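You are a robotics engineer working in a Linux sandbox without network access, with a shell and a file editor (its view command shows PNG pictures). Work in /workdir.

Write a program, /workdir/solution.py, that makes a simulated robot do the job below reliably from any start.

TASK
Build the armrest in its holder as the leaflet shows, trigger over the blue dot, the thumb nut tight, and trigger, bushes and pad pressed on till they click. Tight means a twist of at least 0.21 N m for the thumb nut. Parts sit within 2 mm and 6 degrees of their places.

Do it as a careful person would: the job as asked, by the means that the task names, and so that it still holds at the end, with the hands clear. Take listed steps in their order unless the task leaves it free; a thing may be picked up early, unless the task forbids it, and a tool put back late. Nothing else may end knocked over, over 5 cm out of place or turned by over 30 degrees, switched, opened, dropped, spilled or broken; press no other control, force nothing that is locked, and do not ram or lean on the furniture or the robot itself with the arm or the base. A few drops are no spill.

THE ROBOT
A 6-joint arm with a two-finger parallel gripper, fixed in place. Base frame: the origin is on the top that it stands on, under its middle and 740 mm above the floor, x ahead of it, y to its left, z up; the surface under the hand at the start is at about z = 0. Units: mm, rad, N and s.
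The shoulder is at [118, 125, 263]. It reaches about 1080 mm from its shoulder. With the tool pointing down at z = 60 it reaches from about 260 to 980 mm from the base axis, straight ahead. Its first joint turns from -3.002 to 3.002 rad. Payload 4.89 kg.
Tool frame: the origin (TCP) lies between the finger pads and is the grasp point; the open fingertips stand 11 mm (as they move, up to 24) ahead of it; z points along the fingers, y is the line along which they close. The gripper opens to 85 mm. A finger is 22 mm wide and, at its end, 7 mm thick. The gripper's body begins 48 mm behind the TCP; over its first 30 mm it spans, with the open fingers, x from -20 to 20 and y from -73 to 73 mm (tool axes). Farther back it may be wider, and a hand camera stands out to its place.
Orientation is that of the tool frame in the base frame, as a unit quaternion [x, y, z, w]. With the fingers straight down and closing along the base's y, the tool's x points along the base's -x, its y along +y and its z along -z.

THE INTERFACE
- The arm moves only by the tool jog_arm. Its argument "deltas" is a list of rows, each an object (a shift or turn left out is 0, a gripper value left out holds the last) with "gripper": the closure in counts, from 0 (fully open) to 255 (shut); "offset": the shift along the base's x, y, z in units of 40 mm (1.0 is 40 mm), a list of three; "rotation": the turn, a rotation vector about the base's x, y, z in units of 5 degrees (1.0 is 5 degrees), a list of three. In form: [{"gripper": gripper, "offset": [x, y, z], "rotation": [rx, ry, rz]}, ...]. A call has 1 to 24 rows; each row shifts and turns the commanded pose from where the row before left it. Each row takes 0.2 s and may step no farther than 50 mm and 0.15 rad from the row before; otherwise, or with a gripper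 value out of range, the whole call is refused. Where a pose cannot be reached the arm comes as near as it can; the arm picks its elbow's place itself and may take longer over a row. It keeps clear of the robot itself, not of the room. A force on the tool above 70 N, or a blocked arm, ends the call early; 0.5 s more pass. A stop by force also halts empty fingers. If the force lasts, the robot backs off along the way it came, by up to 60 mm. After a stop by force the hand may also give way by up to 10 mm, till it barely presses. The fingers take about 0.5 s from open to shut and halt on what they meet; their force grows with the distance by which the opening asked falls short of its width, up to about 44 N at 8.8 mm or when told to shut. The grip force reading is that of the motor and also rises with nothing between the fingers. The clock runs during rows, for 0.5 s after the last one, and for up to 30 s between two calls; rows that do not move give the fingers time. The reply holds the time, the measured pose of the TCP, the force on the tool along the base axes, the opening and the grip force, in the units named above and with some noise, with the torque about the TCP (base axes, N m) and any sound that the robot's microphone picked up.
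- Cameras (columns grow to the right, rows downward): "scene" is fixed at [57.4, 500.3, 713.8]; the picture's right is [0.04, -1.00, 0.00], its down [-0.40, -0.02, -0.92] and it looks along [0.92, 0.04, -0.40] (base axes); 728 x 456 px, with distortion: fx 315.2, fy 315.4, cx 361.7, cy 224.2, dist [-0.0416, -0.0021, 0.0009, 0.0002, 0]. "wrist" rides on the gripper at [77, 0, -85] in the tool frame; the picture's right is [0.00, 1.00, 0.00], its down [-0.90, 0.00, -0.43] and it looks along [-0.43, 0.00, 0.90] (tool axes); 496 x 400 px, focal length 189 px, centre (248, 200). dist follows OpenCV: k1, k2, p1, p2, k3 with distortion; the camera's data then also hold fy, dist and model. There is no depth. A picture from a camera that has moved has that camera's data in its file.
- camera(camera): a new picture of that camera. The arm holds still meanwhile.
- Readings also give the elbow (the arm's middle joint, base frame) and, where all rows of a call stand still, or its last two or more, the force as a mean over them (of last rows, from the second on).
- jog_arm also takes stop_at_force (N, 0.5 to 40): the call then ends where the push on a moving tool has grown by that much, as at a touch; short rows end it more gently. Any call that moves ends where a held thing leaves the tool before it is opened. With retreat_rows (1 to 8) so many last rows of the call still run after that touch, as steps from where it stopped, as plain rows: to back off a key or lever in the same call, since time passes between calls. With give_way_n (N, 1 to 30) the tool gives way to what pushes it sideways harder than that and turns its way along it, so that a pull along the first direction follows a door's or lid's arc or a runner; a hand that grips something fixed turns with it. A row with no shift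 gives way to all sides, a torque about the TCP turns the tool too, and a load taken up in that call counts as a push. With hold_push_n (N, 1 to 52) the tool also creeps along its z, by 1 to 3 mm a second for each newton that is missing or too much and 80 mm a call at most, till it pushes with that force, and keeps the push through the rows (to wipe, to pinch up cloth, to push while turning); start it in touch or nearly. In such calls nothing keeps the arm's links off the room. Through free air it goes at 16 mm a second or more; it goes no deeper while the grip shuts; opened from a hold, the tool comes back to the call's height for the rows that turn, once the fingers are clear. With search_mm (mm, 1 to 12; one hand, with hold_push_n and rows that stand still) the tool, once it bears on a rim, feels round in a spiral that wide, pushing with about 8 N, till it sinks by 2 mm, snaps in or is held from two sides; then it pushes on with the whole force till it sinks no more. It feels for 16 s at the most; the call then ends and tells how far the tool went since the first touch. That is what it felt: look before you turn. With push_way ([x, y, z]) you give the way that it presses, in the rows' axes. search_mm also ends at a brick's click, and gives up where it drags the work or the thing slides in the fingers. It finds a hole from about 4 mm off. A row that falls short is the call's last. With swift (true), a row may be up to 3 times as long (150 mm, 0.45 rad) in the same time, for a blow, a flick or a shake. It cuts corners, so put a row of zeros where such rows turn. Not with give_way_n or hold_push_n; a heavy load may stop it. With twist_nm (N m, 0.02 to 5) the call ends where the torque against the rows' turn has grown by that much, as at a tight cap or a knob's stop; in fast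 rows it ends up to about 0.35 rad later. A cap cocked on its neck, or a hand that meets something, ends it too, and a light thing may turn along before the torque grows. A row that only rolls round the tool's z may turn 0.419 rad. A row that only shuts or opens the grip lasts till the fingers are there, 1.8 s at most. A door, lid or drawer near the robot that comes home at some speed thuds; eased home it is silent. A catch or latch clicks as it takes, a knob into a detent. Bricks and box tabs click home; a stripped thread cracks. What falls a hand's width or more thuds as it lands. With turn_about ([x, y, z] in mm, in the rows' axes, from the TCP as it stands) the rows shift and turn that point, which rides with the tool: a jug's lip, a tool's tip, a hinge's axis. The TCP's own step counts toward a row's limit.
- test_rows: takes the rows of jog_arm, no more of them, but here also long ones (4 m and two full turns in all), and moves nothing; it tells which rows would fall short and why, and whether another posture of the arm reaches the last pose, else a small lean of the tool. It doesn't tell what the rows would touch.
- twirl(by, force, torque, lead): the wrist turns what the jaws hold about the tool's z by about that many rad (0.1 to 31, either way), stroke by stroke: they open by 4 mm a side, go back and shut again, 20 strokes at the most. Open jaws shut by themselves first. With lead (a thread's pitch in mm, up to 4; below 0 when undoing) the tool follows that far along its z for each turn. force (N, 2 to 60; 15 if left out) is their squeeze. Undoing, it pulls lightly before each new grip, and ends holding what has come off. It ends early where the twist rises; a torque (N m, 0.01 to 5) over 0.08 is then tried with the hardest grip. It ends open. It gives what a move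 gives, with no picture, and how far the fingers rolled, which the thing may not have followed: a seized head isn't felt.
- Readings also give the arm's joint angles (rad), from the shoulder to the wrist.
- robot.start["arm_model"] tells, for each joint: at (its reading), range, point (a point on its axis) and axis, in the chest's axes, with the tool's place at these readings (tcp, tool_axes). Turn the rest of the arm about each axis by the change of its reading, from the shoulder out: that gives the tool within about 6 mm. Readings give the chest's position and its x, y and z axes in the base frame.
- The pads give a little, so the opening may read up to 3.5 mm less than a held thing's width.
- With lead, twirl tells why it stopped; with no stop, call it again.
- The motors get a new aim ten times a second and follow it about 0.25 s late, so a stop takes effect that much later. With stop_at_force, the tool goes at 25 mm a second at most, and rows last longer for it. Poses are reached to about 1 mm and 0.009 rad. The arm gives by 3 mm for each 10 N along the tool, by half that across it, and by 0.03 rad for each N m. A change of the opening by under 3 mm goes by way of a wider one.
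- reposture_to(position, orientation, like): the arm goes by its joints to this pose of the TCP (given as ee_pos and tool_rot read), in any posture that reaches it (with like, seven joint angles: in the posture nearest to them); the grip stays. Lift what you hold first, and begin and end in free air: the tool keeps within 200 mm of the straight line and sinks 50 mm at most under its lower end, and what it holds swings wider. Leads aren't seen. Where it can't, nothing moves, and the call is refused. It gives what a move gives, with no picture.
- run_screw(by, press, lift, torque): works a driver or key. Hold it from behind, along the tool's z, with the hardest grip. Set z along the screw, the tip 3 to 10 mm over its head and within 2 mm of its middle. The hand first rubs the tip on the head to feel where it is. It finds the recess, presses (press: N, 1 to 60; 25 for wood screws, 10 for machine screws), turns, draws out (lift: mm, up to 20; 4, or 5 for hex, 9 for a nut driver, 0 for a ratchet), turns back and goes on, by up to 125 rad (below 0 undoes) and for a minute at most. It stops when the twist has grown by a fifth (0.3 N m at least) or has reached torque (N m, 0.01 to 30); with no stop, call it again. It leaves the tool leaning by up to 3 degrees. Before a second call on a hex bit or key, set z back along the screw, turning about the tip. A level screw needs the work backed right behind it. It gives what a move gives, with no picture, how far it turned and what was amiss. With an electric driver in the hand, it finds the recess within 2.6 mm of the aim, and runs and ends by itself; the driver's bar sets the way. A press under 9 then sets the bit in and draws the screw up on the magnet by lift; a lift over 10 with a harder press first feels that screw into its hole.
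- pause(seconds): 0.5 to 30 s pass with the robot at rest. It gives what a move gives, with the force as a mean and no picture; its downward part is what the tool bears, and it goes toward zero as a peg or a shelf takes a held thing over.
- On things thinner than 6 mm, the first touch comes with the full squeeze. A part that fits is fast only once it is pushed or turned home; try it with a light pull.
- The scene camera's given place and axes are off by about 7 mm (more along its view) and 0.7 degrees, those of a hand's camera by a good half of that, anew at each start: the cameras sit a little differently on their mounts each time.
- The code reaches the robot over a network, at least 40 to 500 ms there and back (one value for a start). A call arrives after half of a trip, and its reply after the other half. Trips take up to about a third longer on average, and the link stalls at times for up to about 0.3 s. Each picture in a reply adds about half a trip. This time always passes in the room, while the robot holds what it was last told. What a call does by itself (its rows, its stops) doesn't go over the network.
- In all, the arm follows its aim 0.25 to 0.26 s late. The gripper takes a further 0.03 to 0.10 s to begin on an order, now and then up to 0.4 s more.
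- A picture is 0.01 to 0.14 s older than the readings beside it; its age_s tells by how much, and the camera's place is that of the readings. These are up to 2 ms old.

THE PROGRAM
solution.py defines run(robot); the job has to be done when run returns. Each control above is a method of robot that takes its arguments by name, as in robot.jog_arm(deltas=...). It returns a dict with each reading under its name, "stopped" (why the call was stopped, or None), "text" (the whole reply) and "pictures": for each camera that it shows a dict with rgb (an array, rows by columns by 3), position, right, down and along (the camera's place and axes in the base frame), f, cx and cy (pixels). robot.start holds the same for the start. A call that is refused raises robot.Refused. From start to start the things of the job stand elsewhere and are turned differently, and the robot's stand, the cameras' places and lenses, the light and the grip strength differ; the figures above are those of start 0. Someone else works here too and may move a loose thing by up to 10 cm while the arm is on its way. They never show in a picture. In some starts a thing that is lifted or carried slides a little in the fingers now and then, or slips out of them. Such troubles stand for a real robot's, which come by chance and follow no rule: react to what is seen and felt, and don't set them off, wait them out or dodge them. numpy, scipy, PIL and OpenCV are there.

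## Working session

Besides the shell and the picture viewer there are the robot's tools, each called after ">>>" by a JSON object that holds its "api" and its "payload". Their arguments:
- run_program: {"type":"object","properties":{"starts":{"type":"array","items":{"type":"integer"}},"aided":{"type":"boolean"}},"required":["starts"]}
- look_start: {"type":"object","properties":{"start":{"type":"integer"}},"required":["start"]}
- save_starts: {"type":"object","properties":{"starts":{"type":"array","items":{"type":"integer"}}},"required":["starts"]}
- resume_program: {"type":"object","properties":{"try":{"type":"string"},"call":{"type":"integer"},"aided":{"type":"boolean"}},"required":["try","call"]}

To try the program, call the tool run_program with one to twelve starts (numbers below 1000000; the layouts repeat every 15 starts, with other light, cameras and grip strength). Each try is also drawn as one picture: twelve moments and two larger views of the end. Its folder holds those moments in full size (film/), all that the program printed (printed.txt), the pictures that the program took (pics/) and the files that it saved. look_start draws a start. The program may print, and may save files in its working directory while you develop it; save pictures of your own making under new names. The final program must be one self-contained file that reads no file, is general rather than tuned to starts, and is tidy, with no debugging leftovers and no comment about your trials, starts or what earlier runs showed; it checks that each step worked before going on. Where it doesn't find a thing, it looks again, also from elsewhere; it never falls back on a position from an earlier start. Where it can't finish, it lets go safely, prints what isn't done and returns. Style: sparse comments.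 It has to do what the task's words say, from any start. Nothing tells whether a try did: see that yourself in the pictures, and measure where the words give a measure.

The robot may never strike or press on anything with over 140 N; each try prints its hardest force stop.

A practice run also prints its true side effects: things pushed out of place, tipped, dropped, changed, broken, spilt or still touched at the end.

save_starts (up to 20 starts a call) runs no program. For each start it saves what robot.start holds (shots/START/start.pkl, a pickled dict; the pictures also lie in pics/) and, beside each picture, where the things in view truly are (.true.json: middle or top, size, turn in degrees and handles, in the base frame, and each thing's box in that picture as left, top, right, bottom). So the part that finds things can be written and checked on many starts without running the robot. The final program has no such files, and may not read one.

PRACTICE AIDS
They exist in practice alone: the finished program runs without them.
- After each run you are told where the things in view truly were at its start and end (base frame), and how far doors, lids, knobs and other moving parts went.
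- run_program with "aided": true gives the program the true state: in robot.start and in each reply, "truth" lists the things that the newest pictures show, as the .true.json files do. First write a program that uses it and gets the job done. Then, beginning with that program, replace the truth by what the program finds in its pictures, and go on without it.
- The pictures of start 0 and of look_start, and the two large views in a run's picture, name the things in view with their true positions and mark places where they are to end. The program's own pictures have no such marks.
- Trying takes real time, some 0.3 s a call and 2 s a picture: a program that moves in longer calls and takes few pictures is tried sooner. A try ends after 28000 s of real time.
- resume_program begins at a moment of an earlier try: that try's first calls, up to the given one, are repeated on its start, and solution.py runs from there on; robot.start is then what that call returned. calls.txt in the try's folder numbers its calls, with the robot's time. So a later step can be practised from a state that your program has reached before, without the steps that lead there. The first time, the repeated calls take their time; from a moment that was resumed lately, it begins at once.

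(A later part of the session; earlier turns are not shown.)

```bash
cd /workdir; ls; ls dev src; wc -l src/*.py; cat dev/lg.sh dev/mkd.sh dev/mk.sh
```

```text
dev
pics
runs
shots
solution.py
src
src_026
src_027
start0
v
dev:
base0.py
d1.py
d2.py
e1.py
e2.py
e3.py
ed.py
f1.pkl
f1.py
f2.pkl
f2.py
f3.pkl
f3.py
f4.py
f5.py
f6.py
f7.py
f8.py
harness.py
lg.sh
mdl.py
mk.sh
mkd.sh
old_skills.py
p1.py
q1.py
q10.py
q11.py
q12.py
q13.py
q14.py
q2.py
q3.py
q4.py
q5.py
q6.py
q7.py
q8.py
q9.py
r1.py
r2.py
r3.py
r4.py
r5.py
rooms
rp.py
run1.py
s1.py
s10.py
s11.py
s2.py
s3.py
s4.py
s5.py
s6.py
s6.sh
s7.py
s8.py
s9.py
selfrows.pkl
sh.py
sh2.py
sv.py
t1.py
t2.py
t3.py
tr.py
vz.py

src:
a_geometry.py
b_parts.py
c_arm.py
d_vision.py
e_find.py
f_plan.py
g_grips.py
h_worker.py
i_job.py
   194 src/a_geometry.py
   199 src/b_parts.py
   227 src/c_arm.py
   259 src/d_vision.py
   339 src/e_find.py
   258 src/f_plan.py
   293 src/g_grips.py
   370 src/h_worker.py
   298 src/i_job.py
  2437 total
#!/bin/bash
f=$(ls -d /workdir/runs/$1* | tail -1)/log.txt
grep -v -e 'camera wrist' -e '< look_around' -e '< let_go' -e '> let_go' -e '< take None' -e '< put_down None' $f | sed -e 's/| *joints allow[^|]*//; s/joints allow[^|]*//; s/STOP stopped in row \([0-9]*\): the force on the tool changed[^|]*/STOPF\1/; s/, /,/g; s/stop_at_force/saf/; s/mean force:/mF/; s/^ *//; s/-\?0\.0\([],]\)/0\1/g; s/\([0-9]\)\.0\([],]\)/\1\2/g; s/ cpu0$//; s/ | *$//; s/ gf0\.[0-9]//; s/ | mF \[[^]]*\]//; s/up\[0,0\]+//g; s/  */ /g; s/^\(#[0-9]*\) /\1 /' | cut -c1-${2:-200}
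#!/bin/bash
# dev build; optional: RUNPREFIX CALL to resume
cd /workdir; dev/mk.sh dev/harness.py dev/run1.py
if [ -n "$1" ]; then d=$(ls -d /workdir/runs/$1* | tail -1); echo "_RESUME='$d/ck_$2.pkl'" >> solution.py; fi
python3 -c "import solution"
#!/bin/bash
# usage: mk.sh [extra dev files]  -> solution.py
cd /workdir; cat src/[a-y]_*.py "$@" > solution.py
```

```bash
cd /workdir; cat src/i_job.py
```

```text
# ---------------------------------------------------------------- the job

# Where a part goes on its base; the height over its seat at which it meets its hole or pin; the height
# from which it may be left to drop; the force that presses it home, if it clicks.
Seat = collections.namedtuple("Seat", "kind base x z entry drop press")
LEAFLET_STEPS = [
    Seat(COLUMN, HOLDER, 0, 8, 32, 0, 0),
    Seat(SLEEVE, HOLDER, 0, 57, 71, 0, 0),
    Seat(TRIGGER, SLEEVE, WINDOW_X, 53, 34, 0, 12),
    Seat(PLUNGER, SLEEVE, -PLUNGER_X, 78.3, 8.7, 5, 0),
    Seat(PLUNGER, SLEEVE, PLUNGER_X, 78.3, 8.7, 5, 0),
    Seat(RING, SLEEVE, 0, 87, 25, 8, 0),
    Seat(PLATE, SLEEVE, 0, 91, 21, 3, 0),
    Seat(WASHER, SLEEVE, 0, 98, 14, 6, 0),
    Seat(NUT, SLEEVE, 0, 100.3, 11.7, 0, 0),
    Seat(BUSH, PLATE, -PIN_X, 7, 11, 0, 20),
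    Seat(BUSH, PLATE, PIN_X, 7, 11, 0, 20),
    Seat(PAD, PLATE, 0, 7.3, 15.7, 0, 25),
]
THREAD_LENGTH, THREAD_LEAD, TIGHT = 6.4, 1.25, 0.3
WOBBLE = stiffness([1.5, 1.5, 0.2], [0.4, 0.4, 1.5])


class Job(Worker):
    def __init__(self, robot):
        super().__init__(robot)
        self.to_do, self.done = list(LEAFLET_STEPS), []
        self.goes = collections.Counter()
        self.dot_seen = self.disturbed = False

    def place_of(self, seat):
        """The pose of a part in its seat; as it will be, if its base is not built in yet."""
        base = self.room.one(seat.base)
        if seat.base is HOLDER or base and base.built_in:
            return base.pose @ pose([seat.x, 0, seat.z])
        return self.place_of(next(s for s in LEAFLET_STEPS if s.kind is seat.base)) @ pose([seat.x, 0, seat.z])

    def find_dot(self, views):
        """Turns the holder's x toward the blue dot, if the pictures show it."""
        holder = self.room.one(HOLDER)
        blue = Evidence("blue", views, [np.zeros_like(view.green) for view in views])
        spot = at_height(circle(4, DOT_X, count=8), HOLDER_PLATE_TOP)
        ways = [holder.pose, holder.pose @ HALF_TURN]
        scores = [blue.at(apply(T, spot)).mean() for T in ways]
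        covered = any(thing.distance(apply(T, spot)).min() < 10 for thing in self.room.loose([TRIGGER]) for T in ways)
        if abs(scores[0] - scores[1]) > 0.3 and not covered:
            holder.pose, self.dot_seen = ways[np.argmax(scores)], True

    def gets_shut_in(self, thing):
        """Whether the armrest, by the time that it needs this part, stands over it or bars the way to it."""
        room, kinds = self.room, [seat.kind for seat in self.to_do]
        if thing.distance(room.one(HOLDER).middle[None], 300.0)[0] > 220 and norm(thing.middle - SHOULDER) < 850:
            return False
        earlier = self.to_do[:kinds.index(thing.kind)]
        ghosts = [Thing(seat.kind, self.place_of(seat)) for seat in earlier]
        later = room.changed(without=room.loose([seat.kind for seat in earlier]), adding=ghosts)
        above = np.concatenate([apply(thing.pose, SKINS[thing.kind]) + Z * z for z in range(10, 170, 12)])
        if any(ghost.distance(above).min() < 8 for ghost in ghosts):
            return True
        then, now = plan_aside(later, thing), plan_aside(room, thing)
        return then is None or now is not None and then.cost > now.cost + 2.5

    def clear_site(self):
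        """Sets aside the parts that would be hard to get at later on."""
        room, middle = self.room, self.room.one(HOLDER).middle
        kinds = {seat.kind for seat in self.to_do} - {self.to_do[0].kind}
        for thing in sorted(room.loose(kinds), key=lambda thing: norm(thing.middle - middle)):
            for _ in range(5):
                if thing not in room.things or thing.moves > 1 or not (self.gets_shut_in(thing) and self.set_aside(thing)):
                    break

    def plan_build(self, room, thing, seat):
        lifts, twins = np.unique(np.linspace(0, seat.drop, 3)), seat.kind.twins
        goals = [shifted(T, lift * Z) for lift in lifts for T in self.place_of(seat) @ twins]
        grips = [grip for grip in GRIPS[seat.kind] if grip.exact]
        return plan_move(room, thing, grips, goals, np.repeat(0.12 * lifts, len(twins)), seat.entry + HOVER)

    def follow(self, base, views):
        """The armrest has some play in its holder: refits the base, and moves what is built with it."""
        room, before = self.room, base.pose
        if base.kind is not HOLDER:
            fit([base], views, (4, 3, 2), WOBBLE, room.things)
            if edge_support(base, views, room.things) < 0.35:
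                base.pose = before
            for thing in room.things:
                if thing.built_in and thing is not base:
                    thing.pose = base.pose @ inverse(before) @ thing.pose

    def height(self, seat):
        """How far the held part is over its seat."""
        self.check_grip()
        return self.load[0].middle[2] - apply(self.place_of(seat), seat.kind.shape.middle)[2]

    def feel_in(self, seat, target):
        """Lowers the held part to this height over its seat, feeling for the hole if it meets a rim."""
        arm, down = self.arm, [0, 0, -1]
        stop = THREAD_LENGTH * (seat.kind is NUT)
        enough = min(stop + seat.drop + 2.5, seat.entry - 2.5)
        for push in (8, 14, None):
            arm.shift(-Z * (self.height(seat) - (target or stop / 2 - 2)), step=4, stop_at_force=4)
            if enough < self.height(seat) < seat.entry - 3:
                self.check_load()
            if self.height(seat) < enough:
                return True
            if self.height(seat) > seat.entry + 3 or push is None:
                return False
            arm.rest(2, hold_push_n=max(push, seat.press), search_mm=3, push_way=down)
            if self.height(seat) < enough:
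                return True
            arm.relax()

    def insert(self, seat):
        arm, base = self.arm, self.room.one(seat.base)
        relative = inverse(self.place_of(seat)) @ self.plan.goal
        target = round((apply(relative, seat.kind.shape.middle) - seat.kind.shape.middle)[2], 1)

        def over(height):
            return shifted(self.place_of(seat) @ relative, (height - target) * Z)

        for _ in range(3):
            self.follow(base, [self.carry(over(seat.entry + HOVER))])
            arm.move(over(seat.entry + 9) @ inverse(self.load[1]), step=10, rest=1)
            self.follow(base, [self.check_load()])
            if self.holds_at(over(seat.entry + 9)):
                arm.settle(over(seat.entry + 5) @ inverse(self.load[1]))
                if self.feel_in(seat, target):
                    return
            arm.relax()
            arm.shift(Z * (seat.entry + HOVER - self.height(seat)), step=10)
        raise Setback(f"the {seat.kind.name} does not go into its place")

    def turn_back(self, seat):
        """A part that does not catch may be the wrong way up. It is drawn off, to be turned over."""
        self.arm.relax()
        if seat.kind in TWO_FACED and self.comes_free(seat.entry + HOVER - self.height(seat)):
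            thing, held = self.load
            self.load = thing, held @ thing.kind.flip
            raise Setback(f"the {seat.kind.name} does not catch")

    def press_home(self, seat):
        """Presses the held part on, harder each time, till it has clicked."""
        for share in (1, 1.5, 2):
            self.arm.rest(5, hold_push_n=min(50, share * seat.press), push_way=[0, 0, -1])
            if self.arm.clicks:
                break
        else:
            self.turn_back(seat)
        self.let_go()
        return self.arm.clicks > 0

    def tighten(self, seat):
        """Runs the held nut down its thread till it takes the full twist."""
        arm = self.arm
        if self.height(seat) < 0.8 * THREAD_LENGTH:
            self.turn_back(seat)
        self.load = None
        arm.relax()
        for _ in range(4):
            arm.twirl(by=18, force=15, torque=TIGHT, lead=THREAD_LEAD)
            if arm.stopped:
                break
        tight = "rose to the torque" in (arm.stopped or "")
        arm.shift(35 * Z, step=12)
        return tight

    def is_at(self, thing, wanted, above=0.0):
        """Whether a part has this pose, or stands no more than so much straight above it."""
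        kind = thing.kind
        off = thing.middle - apply(wanted, kind.shape.middle)
        askew = min(norm(turn_of((inverse(wanted) @ thing.pose @ twin)[:3, :3])) for twin in kind.twins)
        if kind.symmetry == 0:
            askew = min(angle_between(thing.up, side * wanted[:3, 2]) for side in (1, -1)[:1 + kind.reversible])
        slack = 2.5 if kind is PAD else 1.8
        return norm(off[:2]) < 2.5 and -slack < off[2] < above + slack and askew < 5 * DEG

    def sits(self, thing, seat):
        """Looks whether a part is in its seat, and not on the rim or half way in."""
        room = self.room
        thing.pose = self.place_of(seat)
        views = self.look_at(thing)
        self.follow(room.one(seat.base), views)
        wanted, fitted = self.place_of(seat), []
        for share in (0, 0.5, 1):
            thing.pose = shifted(wanted, share * seat.entry * Z)
            fit([thing], views, (4, 3, 2), stiffness([3, 3, 3], [1.5, 1.5, 5]), room.things)
            fitted.append(thing.pose)
        likeliest(thing, fitted, views, room.things)
        right_way_up = thing.kind is not PLUNGER or ball_vote(thing, views, room.things) > -0.3
        return self.is_at(thing, wanted) and edge_support(thing, views, room.things) > 0.35 and right_way_up

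    def fasten(self, seat):
        """Finishes a step with the part in its place, lets go, and tells whether the part felt fast."""
        if seat.kind is NUT:
            return self.tighten(seat)
        if seat.press:
            return self.press_home(seat)
        self.let_go()
        return True

    def try_step(self, seat):
        """One go at a step of the leaflet. It may only bring the part nearer."""
        room, holder, kind = self.room, self.room.one(HOLDER), seat.kind
        for lost in list(self.lost_at):
            self.seek(lost)
        if kind is SLEEVE and not self.dot_seen:
            self.find_dot(self.look_at(holder, 4))
            if not self.dot_seen:
                self.set_aside(min(room.loose(), key=lambda thing: norm(thing.middle - holder.middle)))
                return
        if kind in (COLUMN, SLEEVE, PLATE):
            self.clear_site()
        place = self.place_of(seat)
        thing = min(room.loose([kind]) or [self.seek(kind)], key=lambda thing: norm(thing.middle - place[:3, 3]))
        if self.disturbed and self.done and self.undone(thing, seat):
            return
        views = self.study(thing)
        started = self.is_at(thing, place, THREAD_LENGTH if kind is NUT else 0)
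        done = started and kind is not NUT and (self.arm.clicks > 0 or not seat.press)
        if not done:
            plan = self.plan_build(room, thing, seat)
            if plan is None:
                if not (thing.moves and self.clear_way(thing, place[:3, 3], lambda r: self.plan_build(r, thing, seat))
                        or self.set_aside(thing, views)):
                    raise Setback(f"the hand cannot get at the {kind.name}")
                return
            self.take(thing, plan, views)
            self.disturbed = True
            if not started:
                self.lift()
                self.insert(seat)
            fast = self.fasten(seat)
            done = self.sits(thing, seat) and fast
        if done:
            thing.built_in, self.disturbed = True, False
            self.done.append((thing, self.to_do.pop(0)))

    def undone(self, thing, seat):
        """After a failed go at a step, looks whether that has moved the loose-fitting part before it."""
        last, before = self.done[-1]
        if before.press or before.kind is NUT or norm(thing.middle - self.place_of(seat)[:3, 3]) < 100:
            return False
        self.disturbed = False
        if not (self.sits(last, before) or self.sits(last, before)):
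            last.built_in = False
            self.to_do.insert(0, self.done.pop()[1])
        return not last.built_in

    def recover(self):
        """Frees the hand after a setback: what it holds is put down in the open, or else where it is."""
        arm, room = self.arm, self.room
        arm.relax()
        if self.load:
            thing, held = self.load
            grip = copy.copy(self.plan.grip)
            grip.pose = inverse(held)
            try:
                goals, extra = resting_goals(room, thing, stances_of(thing.kind))
                costs = reach_costs(thing.kind, [grip], goals)[:, 0] + extra - 10 * goals[:, 2, 2]
                costs = crowding_costs(room, thing, grip, goals, costs, 25.0)[0]
                self.put_down(goals[costs.argmin()])
            except Setback:
                if self.load:
                    arm.shift(-Z * arm.place[2], step=5, stop_at_force=4)
                    self.let_go()

    def build(self):
        self.find_dot(self.survey())
        while self.to_do:
            self.do_step(self.to_do[0])

    def do_step(self, seat):
        """Tries a step till it is done, or till an earlier one has to be done again."""
        trouble, troubles = f"the {seat.kind.name} does not sit right", []
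        self.arm.clicks = 0
        while self.to_do[:1] == [seat]:
            self.goes[seat] += 1
            if self.goes[seat] > 30 or troubles.count(trouble) > (3 if self.lost_at else 7):
                raise Setback(trouble)
            try:
                self.try_step(seat)
            except (Setback, ValueError) as setback:
                trouble = str(setback)
                troubles.append(trouble)
                self.recover()


def run(robot):
    job = Job(robot)
    try:
        job.build()
        print("The armrest is built.")
    except Exception as trouble:
        print(f"Stopped: {trouble}. Not built in:", ", ".join(seat.kind.name for seat in job.to_do))
    with contextlib.suppress(Setback):
        job.recover()
        job.rise(300)
```

```bash
cd /workdir; cat src/h_worker.py
```

```text
# ---------------------------------------------------------------- looking and handling

TALLEST_PART = 135.0
SURVEY_ORDER = [LEAFLET, CARTON, TIN, PAD, SLEEVE, HOLDER, PLATE, COLUMN,
                RING, BUSH, BUSH, NUT, TRIGGER, PLUNGER, PLUNGER, WASHER]


class Worker:
    def __init__(self, robot):
        self.robot, self.arm = robot, Arm(robot)
        self.room, self.lens = Room(), Lens()
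        self.load = self.plan = None
        self.lost_at = {}

    def go(self, goal):
        path = plan_path(self.room, self.arm.tool, goal, self.arm.width, self.load)
        if path is None:
            raise Setback("there is no clear way for the arm")
        if not self.arm.run(self.arm.rows_through(path)):
            self.check_grip()
            raise Setback("the arm was stopped on its way: " + self.arm.stopped)
        self.check_grip()

    def rise(self, height):
        q = raised(self.arm.tool, height)
        if self.arm.place[2] < height and q is not None:
            self.go(arm_chain(q)[0])

    def look(self):
        return View(self.arm.picture(), self.lens, self.arm.width)

    def look_from(self, tools):
        views = []
        for tool in tools:
            try:
                self.go(tool)
            except Setback:
                if self.arm.stopped:
                    self.arm.relax()
                continue
            views.append(self.look())
            self.watch(views[-1:], STRAYS)
        return views

    def look_around(self, target, distance, count):
        if self.arm.counts:
            self.open_wide()
        views = []
        for _ in range(2):
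            rays = [unit(view.eye - target) for view in views]
            views += self.look_from(plan_views(self.room, self.arm.tool, target, distance, count - len(views),
                                               self.arm.width, rays))
            if len(views) == count:
                break
            distance += 60
        if len(views) < 2:
            raise Setback("there is no room to look")
        return views

    def open_wide(self):
        for back in (0, 20, 45):
            tool = backed(self.arm.tool, back)
            if self.room.hand_gap(tool[None], WIDE)[0] > 6:
                self.arm.counts = 0
                self.arm.move(tool, step=20)
                return

    def tour(self, points, height, farthest, count, inset=-50.0):
        room = self.room
        return self.look_from(plan_survey(room, self.arm.tool, points, height, farthest, count, self.arm.width, inset))

    def overview(self):
        """Finds the table and the walls from high up."""
        arm, room, first = self.arm, self.room, self.robot.start["pictures"]
        views = [View(first["wrist"], self.lens, arm.width), View(first["scene"], Lens(), None)]
        room.table, room.unknown_below = Table(views), 270.0
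        spots = room.table.grid(40.0)
        awkward = np.abs(norm(spots - SHOULDER * X) - 560) + 2 * np.maximum(0, 280 - room.table.inset(spots))
        arm.shift(Z * max(0, 330 - arm.place[2]))
        arm.shift(spots[awkward.argmin()] + 400 * Z - arm.place)
        views.append(self.look())
        room.table = Table(views)
        room.walls = room.table.walls(views)
        high = views[2:] + self.tour(room.table.grid(50.0), 580, 1300, 4, inset=110.0)
        room.table = Table(high if len(high) > 2 else views)
        room.walls = room.table.walls(high if len(high) > 2 else views)
        return high

    def clutter(self, views):
        """The places on the table that no picture shows to be bare."""
        room = self.room
        spots = room.table.grid(20.0)
        spots = spots[(room.table.inset(spots) > 70) & (norm(spots) < 1200)]
        seen = [seen_at(view, ndimage.binary_erosion(view.green, np.ones((7, 7))), spots) for view in views]
        spots = spots[~np.any([green & shown for green, shown in seen], 0)]
        for thing in room.things + [room.stand]:
            spots = spots[thing.distance(spots + Z * (70 if thing is room.stand else 1)) > 15]
        return spots

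    def survey(self):
        """Finds all that stands on the table, and learns how the hand camera really sits."""
        room, doubtful = self.room, []

        def enter(finder, kind):
            thing, merit = finder.search(kind)
            if merit > LIKELY:
                room.things.append(thing)
                finder.explain(thing)
                if merit < SURE and kind in PARTS:
                    doubtful.append(thing)

        views = self.overview()
        enter(Finder(views, room), LEAFLET)
        room.unknown_below = TALLEST_PART
        views += self.tour(self.clutter(views), 265, 560, 11)
        for kind in BOARDS:
            enter(Finder(views, room), kind)
            fit(room.loose(BOARDS), views, (10, 6, 4, 3, 2, 2), LEVEL, room.things, self.lens)
        room.things = room.loose(BOARDS)
        finder = Finder(views, room)
        for kind in SURVEY_ORDER:
            enter(finder, kind)
        holder = room.one(HOLDER) or self.seek(HOLDER)
        room.unknown_below = 0.0
        close = self.look_around(holder.middle, 190, 4)
        fit([holder] + room.loose(BOARDS), views + close, (5, 3, 2, 2), LEVEL, room.things, self.lens)
        self.watch(close, PARTS)
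        for thing in room.loose():
            if thing in doubtful or holder.distance(thing.corners, 70.0).min() < 60:
                if not self.recognise(thing, self.look_at(thing)) and thing in doubtful:
                    room.things.remove(thing)
        return close

    def watch(self, views, kinds, skip=None):
        """Keeps the places of loose things up to date with what new pictures show of them."""
        room = self.room
        for thing in room.loose(kinds):
            near = [view for view in views if norm(view.eye - thing.middle) < min(650, 25 * thing.shape.radius)]
            found, total = edge_tally(thing, near, room.things)
            if thing is skip or total < 25 or found > 0.55 * total:
                continue
            first = thing.pose
            if len(near) > 1 and thing.kind in PARTS:
                fit_lying(thing, near, reaches_for(thing, near), room.things)
            else:
                fit([thing], near, (8, 5, 3, 2), LEVEL, room.things)
            if edge_support(thing, near, room.things) > max(0.4, found / total + 0.05):
                continue
            thing.pose = first
            if found < 0.2 * total:
                moved, merit = Finder(near, room, [thing]).search(thing.kind, thing.middle, 130, 3)
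                if merit > SURE + 0.1:
                    thing.pose = moved.pose

    def look_at(self, thing, count=2):
        return self.look_around(thing.middle, 115 + 0.6 * thing.shape.radius, count)

    def recognise(self, thing, views):
        """Fits a thing to close pictures, however it lies there, and tells whether it is in them."""
        finder, kind = Finder(views, self.room, [thing]), thing.kind
        found = [finder.judge(kind, thing.pose), finder.search(kind, thing.middle, 15 + 0.3 * kind.shape.radius, 4)]
        if max(merit for _, merit in found) < SURE + 0.1:
            found.append(finder.search(kind, thing.middle, 140))
        best, merit = max(found, key=lambda entry: entry[1])
        if merit > SURE:
            thing.pose = best.pose @ kind.flip if kind in TWO_FACED and best.up @ thing.up < -0.5 else best.pose
        return merit > SURE

    def study(self, thing):
        """Takes close pictures of a loose part to learn its exact pose, and returns them."""
        for _ in range(3):
            last = thing.middle
            views = self.look_at(thing)
            self.watch(views, PARTS, thing)
            if not self.recognise(thing, views):
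                self.lose(thing, last)
                break
            if norm(thing.middle - last) < 30:
                return views
        raise Setback(f"the {thing.kind.name} is not where it was")

    def lose(self, thing, place):
        self.room.things.remove(thing)
        self.lost_at[thing.kind] = place * [1, 1, 0]

    def seek(self, kind):
        """Looks for a thing where it was last, then round there, then all over the table."""
        room, place = self.room, self.lost_at.get(kind)
        floor = min(TALLEST_PART, 25 + 2 * kind.shape.radius)
        spots = room.table.grid(40.0)
        rounds = [(spots[norm(spots) < 1200], 14)]
        if place is not None:
            rounds = [(None, 3), (spots[norm(spots - place) < 300], 6)] + rounds
        for points, count in rounds:
            self.rise(floor + 90)
            room.unknown_below = floor
            try:
                views = self.look_around(place, floor + 190, count) if points is None else self.tour(points, 265, 560, count)
            finally:
                room.unknown_below = 0.0
            finder = Finder(views, room)
            for _ in range(3):
                thing, merit = finder.search(kind)
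                if merit < LIKELY:
                    break
                room.things.append(thing)
                if self.recognise(thing, self.look_at(thing)):
                    self.lost_at.pop(kind, None)
                    return thing
                room.things.remove(thing)
                finder.explain(thing)
        raise Setback(f"the {kind.name} is not to be found")

    def take(self, thing, plan, views):
        """Grips a part, after a last look at it."""
        arm, room, grip = self.arm, self.room, plan.grip
        thing.pose = plan.start
        thing.grips_tried.append(grip)
        self.go(backed(thing.pose @ grip.pose, 35))
        arm.open_to(plan.opening)
        view = self.look()
        found, total = edge_tally(thing, [view], room.things)
        if total > 25 and found < 0.15 * total:
            raise Setback(f"the {thing.kind.name} has moved")
        fit([thing], views + [view], (2.5, 2), stiffness([2, 2, 0.1], [0.1, 0.1, 2]), room.things)
        tool = thing.pose @ grip.pose
        arm.move(backed(tool, 30), rest=1)
        arm.move(backed(tool, 2), step=5, stop_at_force=6)
        if norm(arm.place - tool[:3, 3]) > 4.5:
            arm.move(backed(tool, 35), step=12)
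            raise Setback(f"the fingers met something on the way to the {thing.kind.name}")
        arm.settle(tool)
        if np.ptp(thing.corners[:, 2]) < 5 and room.hand_gap(tool[None], grip.width, [thing])[0] < 1.5:
            arm.open_to(grip.width + 6)
            arm.rest(4, hold_push_n=4)
        held = grip.squared(inverse(arm.tool) @ thing.pose)
        arm.open_to(0)
        arm.rest(2)
        if not -4.5 < arm.width - grip.width < 2.5 + 0.02 * grip.width:
            arm.open_to(plan.opening)
            arm.move(backed(tool, 35), step=12)
            raise Setback(f"the fingers missed the {thing.kind.name}")
        self.load, self.plan = (thing, held), plan

    def comes_free(self, height):
        """Lifts the held part, but puts it back if it is fast on the armrest, whose weight then tells."""
        arm, thing, start = self.arm, self.load[0], self.arm.tool
        on_armrest = thing.middle[2] > 100
        lifted = arm.shift(height * Z, step=8, stop_at_force=20)
        self.check_grip()
        if not on_armrest or lifted and arm.rest(4) and -arm.force[2] < WEIGHTS.get(thing.kind, 0.3) + 1:
            return True
        arm.move(start, step=4, stop_at_force=10)
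        self.check_grip()
        return False

    def lift(self):
        if not self.comes_free(25.0):
            self.let_go()
            raise Setback("a part is stuck in the wrong place")

    def check_grip(self):
        if self.load:
            thing, held = self.load
            thing.pose = self.arm.tool @ held
            if "left the tool" in (self.arm.stopped or "") or self.arm.width < 0.5 * self.plan.grip.width:
                self.load = None
                self.lose(thing, thing.middle)
                raise Setback(f"the {thing.kind.name} slipped out of the fingers")

    def check_load(self):
        """Sees how the part now sits between the fingers; it may have slid down or swung."""
        self.check_grip()
        (thing, held), view = self.load, self.look()
        closing = view.tool[:3, 1]
        across = unit(np.cross(closing, Z))
        axes = np.column_stack([across, closing, np.cross(across, closing)])
        first, found = view.tool @ held, []
        pivot = apply(first, self.plan.grip.point)

        def attempt(slide, swing, shifts, turns):
            thing.pose = shifted(turned(first, closing * swing * DEG, pivot), -Z * slide)
            fit([thing], [view], (4, 3, 2), stiffness(shifts, turns, axes), self.room.things)
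            doubt = 0.06 * (shifts[2] > 1) + 0.003 * abs(slide) + 0.002 * abs(swing)
            found.append((edge_support(thing, [view], self.room.things) - doubt, thing.pose))

        attempt(0, 0, [0.3, 0.1, 0.3], [0.2, 1, 0.3])
        for slide in (-4, 3, 7, 11, 16)[thing.kind is PAD:]:
            attempt(slide, 0, [0.3, 0.1, 3], [0.2, 1, 0.3])
        if max(merit for merit, _ in found) < 0.36:
            for slide, swing in itertools.product((0, 6, 13), (-50, -35, -22, -12, -5, 5, 12, 22, 35, 50)):
                attempt(slide, swing, [2, 0.1, 3], [0.2, 5, 0.3])
        thing.pose = max(found, key=lambda entry: entry[0])[1]
        if norm(thing.corners - apply(first, thing.shape.corners)).max() < 2.2:
            thing.pose = found[0][1]
        self.load = thing, inverse(view.tool) @ thing.pose
        return view

    def holds_at(self, goal):
        """Whether the held part is close to a pose, whatever its height."""
        thing = self.load[0]
        off = norm((thing.corners - apply(goal, thing.shape.corners))[:, :2]).max()
        return off < 8 and norm(turn_of(thing.pose[:3, :3] @ goal[:3, :3].T)) < 7 * DEG

    def carry(self, goal):
        """Brings the held part to a pose, and returns a picture of it there."""
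        for _ in range(3):
            self.go(goal @ inverse(self.load[1]))
            view = self.check_load()
            if self.holds_at(goal):
                return view
        raise Setback(f"the {self.load[0].kind.name} does not stay put in the fingers")

    def let_go(self):
        arm, (thing, held) = self.arm, self.load
        arm.relax()
        thing.pose, self.load = arm.tool @ held, None
        arm.open_to(self.plan.release)
        arm.move(backed(arm.tool, 35), step=12)

    def put_down(self, goal):
        self.carry(shifted(goal, HOVER * Z))
        self.arm.move(shifted(goal, 12 * Z) @ inverse(self.load[1]), rest=1)
        self.arm.shift(-15 * Z, step=3, stop_at_force=4)
        self.check_grip()
        thing = self.load[0]
        self.let_go()
        if thing.kind in SLABS and thing.up[2] > 0.2:
            thing.pose = tipped_over(thing)
        thing.moves += 1
        thing.grips_tried.clear()

    def set_aside(self, thing, views=None, depth=0):
        """Puts a part down in the open, or works toward that; tells whether anything could be done."""
        views = views or self.study(thing)
        plan = plan_aside(self.room, thing)
        if plan is None:
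            return (self.clear_way(thing, thing.middle, lambda room: plan_aside(room, thing), depth)
                    or self.push(thing, plan_drag(self.room, thing))
                    or self.clear_way(thing, thing.middle, lambda room: plan_drag(room, thing), depth)
                    or self.push(thing, plan_sweep(self.room, thing)))
        self.take(thing, plan, views)
        self.lift()
        self.put_down(plan.goal)
        return True

    def push(self, thing, ends):
        """Moves a part with the shut fingers, which go between these two poses."""
        arm = self.arm
        if ends:
            arm.open_to(0)
            self.go(shifted(ends[0], 20 * Z))
            arm.move(ends[0], step=3, stop_at_force=2)
            arm.move(ends[1], step=5, stop_at_force=25 if thing.kind in WEIGHTS else 8)
            thing.pose = shifted(thing.pose, 0.5 * (arm.place - ends[0][:3, 3]) * [1, 1, 0])
            thing.grips_tried.clear()
            arm.relax()
            arm.shift(45 * Z, step=12, stop_at_force=8)
        return bool(ends)

    def clear_way(self, thing, place, planner, depth=0):
        """Sets aside the part near this place without which there would be a plan, if there is one."""
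        near = [other for other in self.room.loose() if other is not thing and other.distance(place[None], 200.0) < 130]
        near.sort(key=lambda other: other.distance(place[None], 200.0)[0])
        for gone in [[other] for other in near] + [near] if near and depth < 2 else []:
            if planner(self.room.changed(without=gone)):
                return self.set_aside(gone[0], depth=depth + 1)
        return False
```

```bash
cd /workdir; cat src/g_grips.py
```

```text
# ---------------------------------------------------------------- planning grips

class Grip:
    """A way to hold a part. The fingers lean from straight down about their closing line, reach past the
    point by depth and may stand aside of it. An exact grip is good enough to build the part in."""

    def __init__(self, kind, point, closing, width, lean, depth, aside, cost, exact):
        approach = turn(closing * lean * DEG) @ (np.cross(closing, X) if closing[2] else -Z)
        axes = np.column_stack([np.cross(closing, approach), closing, approach])
        self.pose = pose(point + approach * (depth - fingertip(width)) + aside * axes[:, 0], axes)
        self.kind, self.point, self.width, self.cost, self.exact = kind, np.array(point), width, cost, exact

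    def clears(self, width, distances):
        centres, radii, _ = hand_balls(width)
        points = spread(np.array([backed(self.pose, distance) for distance in distances]), centres)
        return (self.kind.shape.distance(points.reshape(-1, 3)).reshape(points.shape[:2]) - radii).min() > 0.3

    def openings(self):
        """The openings with which the hand gets round the part itself, each with a cost."""
        options = [(min(WIDE, self.width + spare), cost) for spare, cost in [(18, 0), (11, 0.5), (6, 2)]]
        fits = self.clears(self.width + 2, [0])
        return [(width, cost) for width, cost in options if fits and self.clears(width, [0, 10, 22, 35])]

    def likeness(self, other):
        """A cost for being like a grip that has failed."""
        return (self.width == other.width) * (0.5 + (self.point == other.point).all()) + (self is other)

    def squared(self, held):
        """The part's pose in the tool frame once the fingers have centred it."""
        point = apply(held, self.point)
        return shifted(turned(held, turn_of(turn_between(held[:3, :3] @ self.pose[:3, 1], Y)), point), -Y * point[1])


def grips_for(kind):
    """Points, depths and side steps come as {value: cost}."""

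    def family(closing, width, points, depths, asides=None, limit=105, exact=-1, cost=0.0, least=0):
        leans = [lean for lean in range(-limit, limit + 1, 15) if abs(lean) >= least and lean > -180]
        options = itertools.product(points.items(), depths.items(), (asides or {0: 0}).items(), leans,
                                    (1, -1) if kind.symmetry == 1 else (1,))
        return [Grip(kind, [x, 0, z], side * closing, width, lean, depth, aside, cost + c1 + c2 + c3,
                     abs(lean) <= exact and abs(x) < 30 and not (aside and kind is NUT))
                for ((x, z), c1), (depth, c2), (aside, c3), lean, side in options]

    def along(xs, z, step):
        return {(x, z): abs(x) / step for x in xs}

    edge = {0: 0, -5.5: 1, 5.5: 1}
    if kind is COLUMN:
        return [grip for closing, width, cost in [(Y, 21, 0), (X, 46, 0.2)] for grip in
                family(closing, width, {(0, 105): 0}, {15: 0, 6: 1.5}, None, 90, 60, cost)
                + family(closing, width, {(0, 85): 1, (0, 60): 1}, {6: 0, 2: 1}, None, 90, 60, cost)]
    if kind is SLEEVE:
        grips = family(Y, 44, along([-28, 0, 25, 50], 80, 40), {10: 0, 3: 1.5}, None, 180, 45)
        for closing, width in [(Y, 35), (X, 59)]:
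            grips += family(closing, width, {(0, 25): 1, (0, 45): 0}, {8: 0, 0: 1}, None, 180, cost=3)
        for a in range(0, 180, 15):
            grips += family(turn(Z * a * DEG) @ Y, 8, {(0, 102): 0}, {6: 0}, None, 90, cost=4)
        return grips
    if kind is TRIGGER:
        return (family(Y, 24, {(0, 39): 0}, {3.5: 0, 1: 1.5}, edge, 180, 15)
                + family(X, 18, {(0, 39): 0}, {3.5: 0, 1: 1.5}, edge, 180, 15, 0.3)
                + family(Y, 16, {(0, 18): 0}, {3: 0, 0: 1}, edge, 180, cost=2)
                + family(X, 12, {(0, 18): 0}, {3: 0, 0: 1}, edge, 180, cost=2))
    if kind is PLUNGER:
        corner = {-7.5: 1.5, 7.5: 1.5}
        return (family(Y, 12, {(0, 8): 0}, {3.5: 0, 1.5: 1.5}, {0: 0, -4: 0.7, 4: 0.7, **corner}, 105, 105)
                + family(Y, 12, {(0, 4): 0}, {3.5: 0, 1: 1.5}, {0: 0, **corner}, 180, least=120)
                + family(Y, 12, {(0, 10.5): 1.5}, {3.5: 0}, corner, 30, least=30))
    if kind is RING:
        return family(Y, 36, {(0, 2): 0}, {9: 0, 3.5: 1, 1.2: 2.5, -1: 4}, edge, 45, 30)
    if kind is WASHER:
        return family(Y, 24, {(0, 1.25): 0}, {7: 0, 3: 1, 0.7: 2.5, -1.5: 4}, edge, 45, 30)
    if kind is NUT:
        return family(Y, 28, {(0, 6): 0}, {3.5: 0, 1: 1, -1.5: 2.5}, edge, 180, 0)
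    if kind is BUSH:
        return family(Y, 30, {(0, 8): 0}, {4: 0, 1: 1, -2: 2.5}, edge, 180, 15)
    if kind is PLATE:
        points = along([0, -15, 15, -35, 35, -55, 55], 3.5, 40)
        grips = family(Y, 44, points, {2.5: 0, -0.5: 1.5, -3.5: 3}, None, 180, 30)
        for skew, width, depth in [(0, 44, 6), (-29, 42, 7), (29, 42, 7)]:
            grips += family(turn(X * skew * DEG) @ Y, width, points, {depth: 0}, None, 180, cost=skew ** 2 / 900, least=105)
        return grips + family(Z, 7, along([0, -20, 20], 3.5, 40), {-4: 0, -10: 1}, None, 180, cost=2)
    points = along([0, -25, 25, -50, 50, -75, 75], 14, 40)
    return (family(Y, 56, points, {9: 0, 3: 1, -3: 2.5}, None, 180, 15)
            + family(Z, 29, along([0, -40, 40], 14.5, 40), {0: 0, -10: 1}, None, 180, cost=2))


GRIPS = {kind: grips_for(kind) for kind in PARTS}
WEIGHTS = {COLUMN: 2.1, SLEEVE: 1.7, PLATE: 3.0, PAD: 1.5}
HEADINGS = range(0, 360, 20)


def discomfort(tools):
    """A cost for tool poses that lean or are near the ends of the arm's range; infinite beyond them."""
    q, lean = joints_for(tools), np.arccos(np.clip(-tools[..., 2, 2], -1, 1)) / (30 * DEG)
    cost = 3 * np.maximum(0, 0.45 - q[..., 2]) + np.maximum(0, np.abs(q[..., 5]) - 2.2) + 0.15 * np.abs(q[..., 5])
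    return np.where(allowed(q), cost + lean + 0.3 * lean ** 2, np.inf)


def over_table(grips, poses):
    """For each pose of a part and each grip: whether the hand stays above the table."""
    ups, which = np.unique(np.round(poses[:, 2], 3), axis=0, return_inverse=True)
    lowest = []
    for grip, spare in itertools.product(grips, (0, 6)):
        centres, radii, _ = hand_balls(grip.width + spare)
        lowest.append((ups[:, :3] @ apply(grip.pose, centres).T - radii - 3 * (radii > 10)).min(1) + ups[:, 3])
    return np.minimum(lowest[::2], lowest[1::2]).T[which.ravel()] > 0.3


def reach_costs(kind, grips, poses, rise=25.0):
    """For each pose of a part and each grip: the discomfort, and a cost for the weight's leverage."""
    costs, (i, k) = np.full((len(poses), len(grips)), np.inf), np.nonzero(over_table(grips, poses))
    tools = poses[i] @ np.array([grip.pose for grip in grips])[k]
    levers = (poses[i, :3, :3] @ (kind.shape.middle - np.array([grip.point for grip in grips]))[k, :, None])[..., 0]
    costs[i, k] = (np.maximum.reduce([discomfort(t) for t in (tools, shifted(tools, rise * Z), backed(tools, 35))])
                   + WEIGHTS.get(kind, 0.2) * np.abs(np.sum(np.cross(levers, Z) * tools[:, :3, 1], -1)) / 40)
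    return costs


def crowding_costs(room, thing, grip, poses, costs, rise):
    """Adds a cost for what stands round the hand at each pose of the part; gives the opening to use too."""
    tools, total, opening = poses @ grip.pose, np.full(len(poses), np.inf), np.zeros(len(poses))
    live = np.flatnonzero(np.isfinite(costs))
    for lift in (0, rise / 3, rise):
        if len(live):
            live = live[room.hand_gap(shifted(tools[live], lift * Z), grip.width, [thing], 2.0) > 0.3]
    for width, extra in grip.openings if len(live) else []:
        some = live[total[live] > costs[live] + extra + 0.5]
        for back in (0, 10, 22, 35):
            if len(some):
                some = some[room.hand_gap(backed(tools[some], back), width, [thing], 2.0) > 0.3]
        if len(some):
            cost = costs[some] + extra + 0.7 * (5 - room.hand_gap(shifted(tools[some], 5 * Z), width, [thing], 5.0))
            cost += 0.2 * (8 - room.hand_gap(shifted(tools[some], 45 * Z), width, [thing], 8.0).clip(0))
            better = cost < total[some]
            total[some[better]], opening[some[better]] = cost[better], width
    return total, opening


Plan = collections.namedtuple("Plan", "cost grip start opening goal release")


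def plan_move(room, thing, grips, goals, extra=0.0, rise=25.0):
    """The best way to take a part and bring it down at one of the goals, each with an extra cost; or None."""
    kind, T, goals = thing.kind, thing.pose, np.array(goals)
    if kind.symmetry == 0:
        T = T @ pose(R=turn(Z * np.arctan2(T[2, 1], T[2, 0])))
    starts = T @ kind.twins
    taking = reach_costs(kind, grips, starts)
    taking += [grip.cost + sum(map(grip.likeness, thing.grips_tried)) for grip in grips]
    giving = reach_costs(kind, grips, goals, rise) + np.reshape(extra, (-1, 1))
    bounds, best = taking.min(0) + giving.min(0), None
    for k in np.argsort(bounds):
        if not bounds[k] < (best.cost - 0.5 if best else np.inf):
            break
        take, openings = crowding_costs(room, thing, grips[k], starts, taking[:, k], 25.0)
        if take.min() + giving[:, k].min() < (best.cost if best else np.inf):
            give, releases = crowding_costs(room, thing, grips[k], goals, giving[:, k], rise)
            rolls = [np.nan_to_num(joints_for(poses @ grips[k].pose)[:, 5]) for poses in (starts, goals)]
            total = take[:, None] + give + 0.1 * np.abs(rolls[0][:, None] - rolls[1])
            i, j = np.unravel_index(total.argmin(), total.shape)
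            if total[i, j] < (best.cost if best else np.inf):
                best = Plan(total[i, j], grips[k], starts[i], openings[i], goals[j], releases[j])
    return best


def free_spots(room, thing, count=2):
    """Places on the table that are easy to reach and have room for a part and the hand round it."""
    spots = room.table.grid(30.0)
    clear = np.min([other.distance(spots + Z * z, 250.0) - 50 * (other.kind in (HOLDER, LEAFLET))
                    for other in room.things + [room.stand] if other is not thing for z in (8, 80)], 0)
    radius = thing.shape.radius
    cost = (((norm(spots) - 620) / 120) ** 2 + norm(spots - thing.middle) / 400 + np.maximum(0, radius + 15 - clear)
            + np.maximum(0, 120 + 0.3 * radius - clear) / 8 + np.maximum(0, radius + 70 - room.table.inset(spots)) / 8)
    found = []
    for _ in range(count):
        found.append(spots[cost.argmin()])
        cost[norm(spots - found[-1]) < 150] = np.inf
    return found


def stances_of(kind):
    """The ways in which a part can lie, with each of its like sides down."""
    twins = kind.twins[::1 if kind.symmetry else 6]
    return list({tuple(np.round(T[2, :3], 2)): T for rest in kind.rests for T in rest @ twins}.values())


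def resting_goals(room, thing, rests):
    """Poses in the open, with a cost for a drop and for a heading that is far from the holder's."""
    goals = np.array([shifted(pose(R=turn(Z * yaw * DEG)) @ rest, spot + Z * lift) for lift in (0.5, 3.0)
                      for spot in free_spots(room, thing) for rest in rests for yaw in HEADINGS])
    askew = 1 - np.cos(thing.kind.symmetry * angle_between(goals[:, :3, 0], room.one(HOLDER).pose[:3, 0]))
    return goals, np.repeat([0.0, 1.5], len(goals) // 2) + 0.4 * askew


def halfway_goals(room, thing):
    """Poses on the way to upright, each with the cost of the moves that must follow. A flat part
    may also be stood on an edge, from which it tips onto its underside."""
    kind, grips = thing.kind, GRIPS[thing.kind]
    twins, stances = kind.twins[::1 if kind.symmetry else 6], stances_of(kind)
    for tilt in [Y * 25, Y * 40, Y * 55, Y * 70, X * 30, X * 45] if kind in SLABS else []:
        tipped = pose(R=turn(tilt * DEG))
        stances += list(shifted(tipped, -Z * apply(tipped, kind.shape.corners)[:, 2].min()) @ twins)
    goals, extra = resting_goals(room, thing, stances)
    lying = shifted(goals[:len(goals) // 2], -0.5 * Z)
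    up = np.abs(lying[:, 2, 2]) if kind.reversible else lying[:, 2, 2]
    onward = np.where(up > (0.2 if kind in SLABS else 0.99), np.arccos(up.clip(-1, 1)) / (15 * DEG), 50.0)
    giving = reach_costs(kind, grips, goals) + extra[:, None] + [g.cost if g.openings else np.inf for g in grips]
    takings = [reach_costs(kind, grips, lying @ twin) for twin in twins]
    for _ in range(2):
        finishing = 4 + (giving + np.tile(onward, 2)[:, None]).min(0)
        for k, (twin, taking) in itertools.product(np.argsort(finishing), zip(twins, takings)):
            costs = taking[:, k] + finishing[k]
            costs[costs > onward - 1] = np.inf
            onward = np.minimum(onward, crowding_costs(room, thing, grips[k], lying @ twin, costs, 25.0)[0])
    by_heading = onward.reshape(-1, len(HEADINGS))
    onward = ndimage.convolve1d(by_heading, [0.1, 0.8, 0.1], mode="wrap").clip(by_heading).ravel()
    return goals, extra + np.tile(onward, 2) + np.random.default_rng().random(len(goals))


def tipped_over(thing):
    """The pose in which a flat part ends that stands on an edge."""
    corners = thing.corners
    return turned(thing.pose, turn_of(turn_between(thing.up, Z)), corners[corners[:, 2].argmin()])


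def plan_aside(room, thing):
    """A way to put a part down in the open: upright if that can be done, or else on the way there."""
    grips = GRIPS[thing.kind]
    return (plan_move(room, thing, grips, *resting_goals(room, thing, thing.kind.rests[:1]))
            or plan_move(room, thing, grips, *halfway_goals(room, thing)))


def plan_drag(room, thing):
    """Two tool poses between which the shut fingers hook a far part's top edge and draw it nearer; or None."""
    outward, points = (thing.middle - SHOULDER) * [1, 1, 0], apply(thing.pose, thing.shape.points)
    if norm(outward) < 900:
        return None
    found = []
    for share, veer in itertools.product((-0.75, -0.5, 0, 0.5, 0.75), range(-45, 46, 15)):
        spot = apply(thing.pose, thing.shape.middle + share * thing.shape.high[0] * X)
        out = turn(Z * veer * DEG) @ unit(outward)
        side, near = np.cross(Z, out), points[norm(points - spot) < 70]
        front = points[np.abs((points - spot) @ side) < 12]
        stroke = 0
        while stroke < 120 and room.gaps(near - out * (stroke + 30) + 14 * Z, 0.0, [thing]).min() > 0:
            stroke += 30
        for lean, roll, bite in itertools.product((25, 35, 45, 55), range(0, 360, 90), (9, 5)) if stroke else []:
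            R = turn(-side * lean * DEG) @ np.column_stack([-out, side, -Z])
            edge = front[np.argmin(front @ R[:, 0])]
            place = edge - side * ((edge - spot) @ side) - R[:, 0] * (7.5 if roll % 180 else 11)
            tool = pose(place + R[:, 2] * (bite - fingertip(0)), R @ turn(Z * roll * DEG))
            cost = discomfort(tool) + abs(veer) / 40 - stroke / 30 - 2 * abs(share) - bite / 4
            found.append((cost, tool, -out * stroke))
    for cost, tool, stroke in sorted(found, key=lambda entry: entry[0])[:150]:
        way = np.array([shifted(tool, t * stroke) for t in np.linspace(0, 1, 8)] + [shifted(tool, 20 * Z)])
        if np.isfinite(cost) and room.hand_gap(way, 0.0, [thing]).min() > 2 and room.hand_gap(way[-1:], 0.0)[0] > 2:
            return shifted(way[0], -4 * Z), way[-2]
    return None


def plan_sweep(room, thing):
    """Two tool poses between which the shut fingers push a hemmed-in part toward more room; or None."""
    points, rng = apply(thing.pose, SKINS[thing.kind]), np.random.default_rng()
    leans = [np.zeros(3)] + [turn(Z * a * DEG) @ X * lean * DEG for a in range(0, 360, 45) for lean in (25, 50)]
    tall = [other for other in room.things if other is not thing and other.kind not in BOARDS]
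    low, high = points[:, 2].min(), points[:, 2].max()
    starts, strokes, costs = [], [], []
    for heading in range(0, 360, 30):
        way, free = turn(Z * heading * DEG) @ X, 0
        while free < 60 and room.gaps(points + way * (free + 15) + 3 * Z, 0.0, [thing]).min() > -1:
            free += 15
        end = thing.middle + way * free
        roomy = min([other.distance(end[None] + Z * z, 100.0)[0] for other in tall for z in (0, 100)] + [100])
        back = ((points - thing.middle) @ way).min() - 14
        for lean, roll, share in itertools.product(leans, range(0, 360, 90), (0.25, 0.6)) if free else []:
            R = turn(lean) @ turn(Z * (heading + roll) * DEG) @ DOWN
            tip = (thing.middle + way * back) * [1, 1, 0] + Z * (low + min(share * (high - low), 20 * share))
            starts.append(pose(tip + Z * norm(R[2, :2] * [11, 7.5]) - R[:, 2] * fingertip(0), R))
            strokes.append(way * (free + 6))
            costs.append(share - free / 15 - roomy / 15 + rng.random())
    if not starts or room.table.inset(thing.middle) < 100:
        return None
    for k in np.argsort(costs + discomfort(np.array(starts)))[:600]:
        way = np.array([shifted(starts[k], t * strokes[k]) for t in np.linspace(0, 1, 6)])
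        if room.hand_gap(way, 0.0, [thing], 3.0).min() > 1.2 and room.hand_gap(
                np.array([shifted(way[0], z * Z) for z in (0, 10, 20)]), 0.0, (), 3.0).min() > 1.2:
            return way[0], way[-1]
    return None
```

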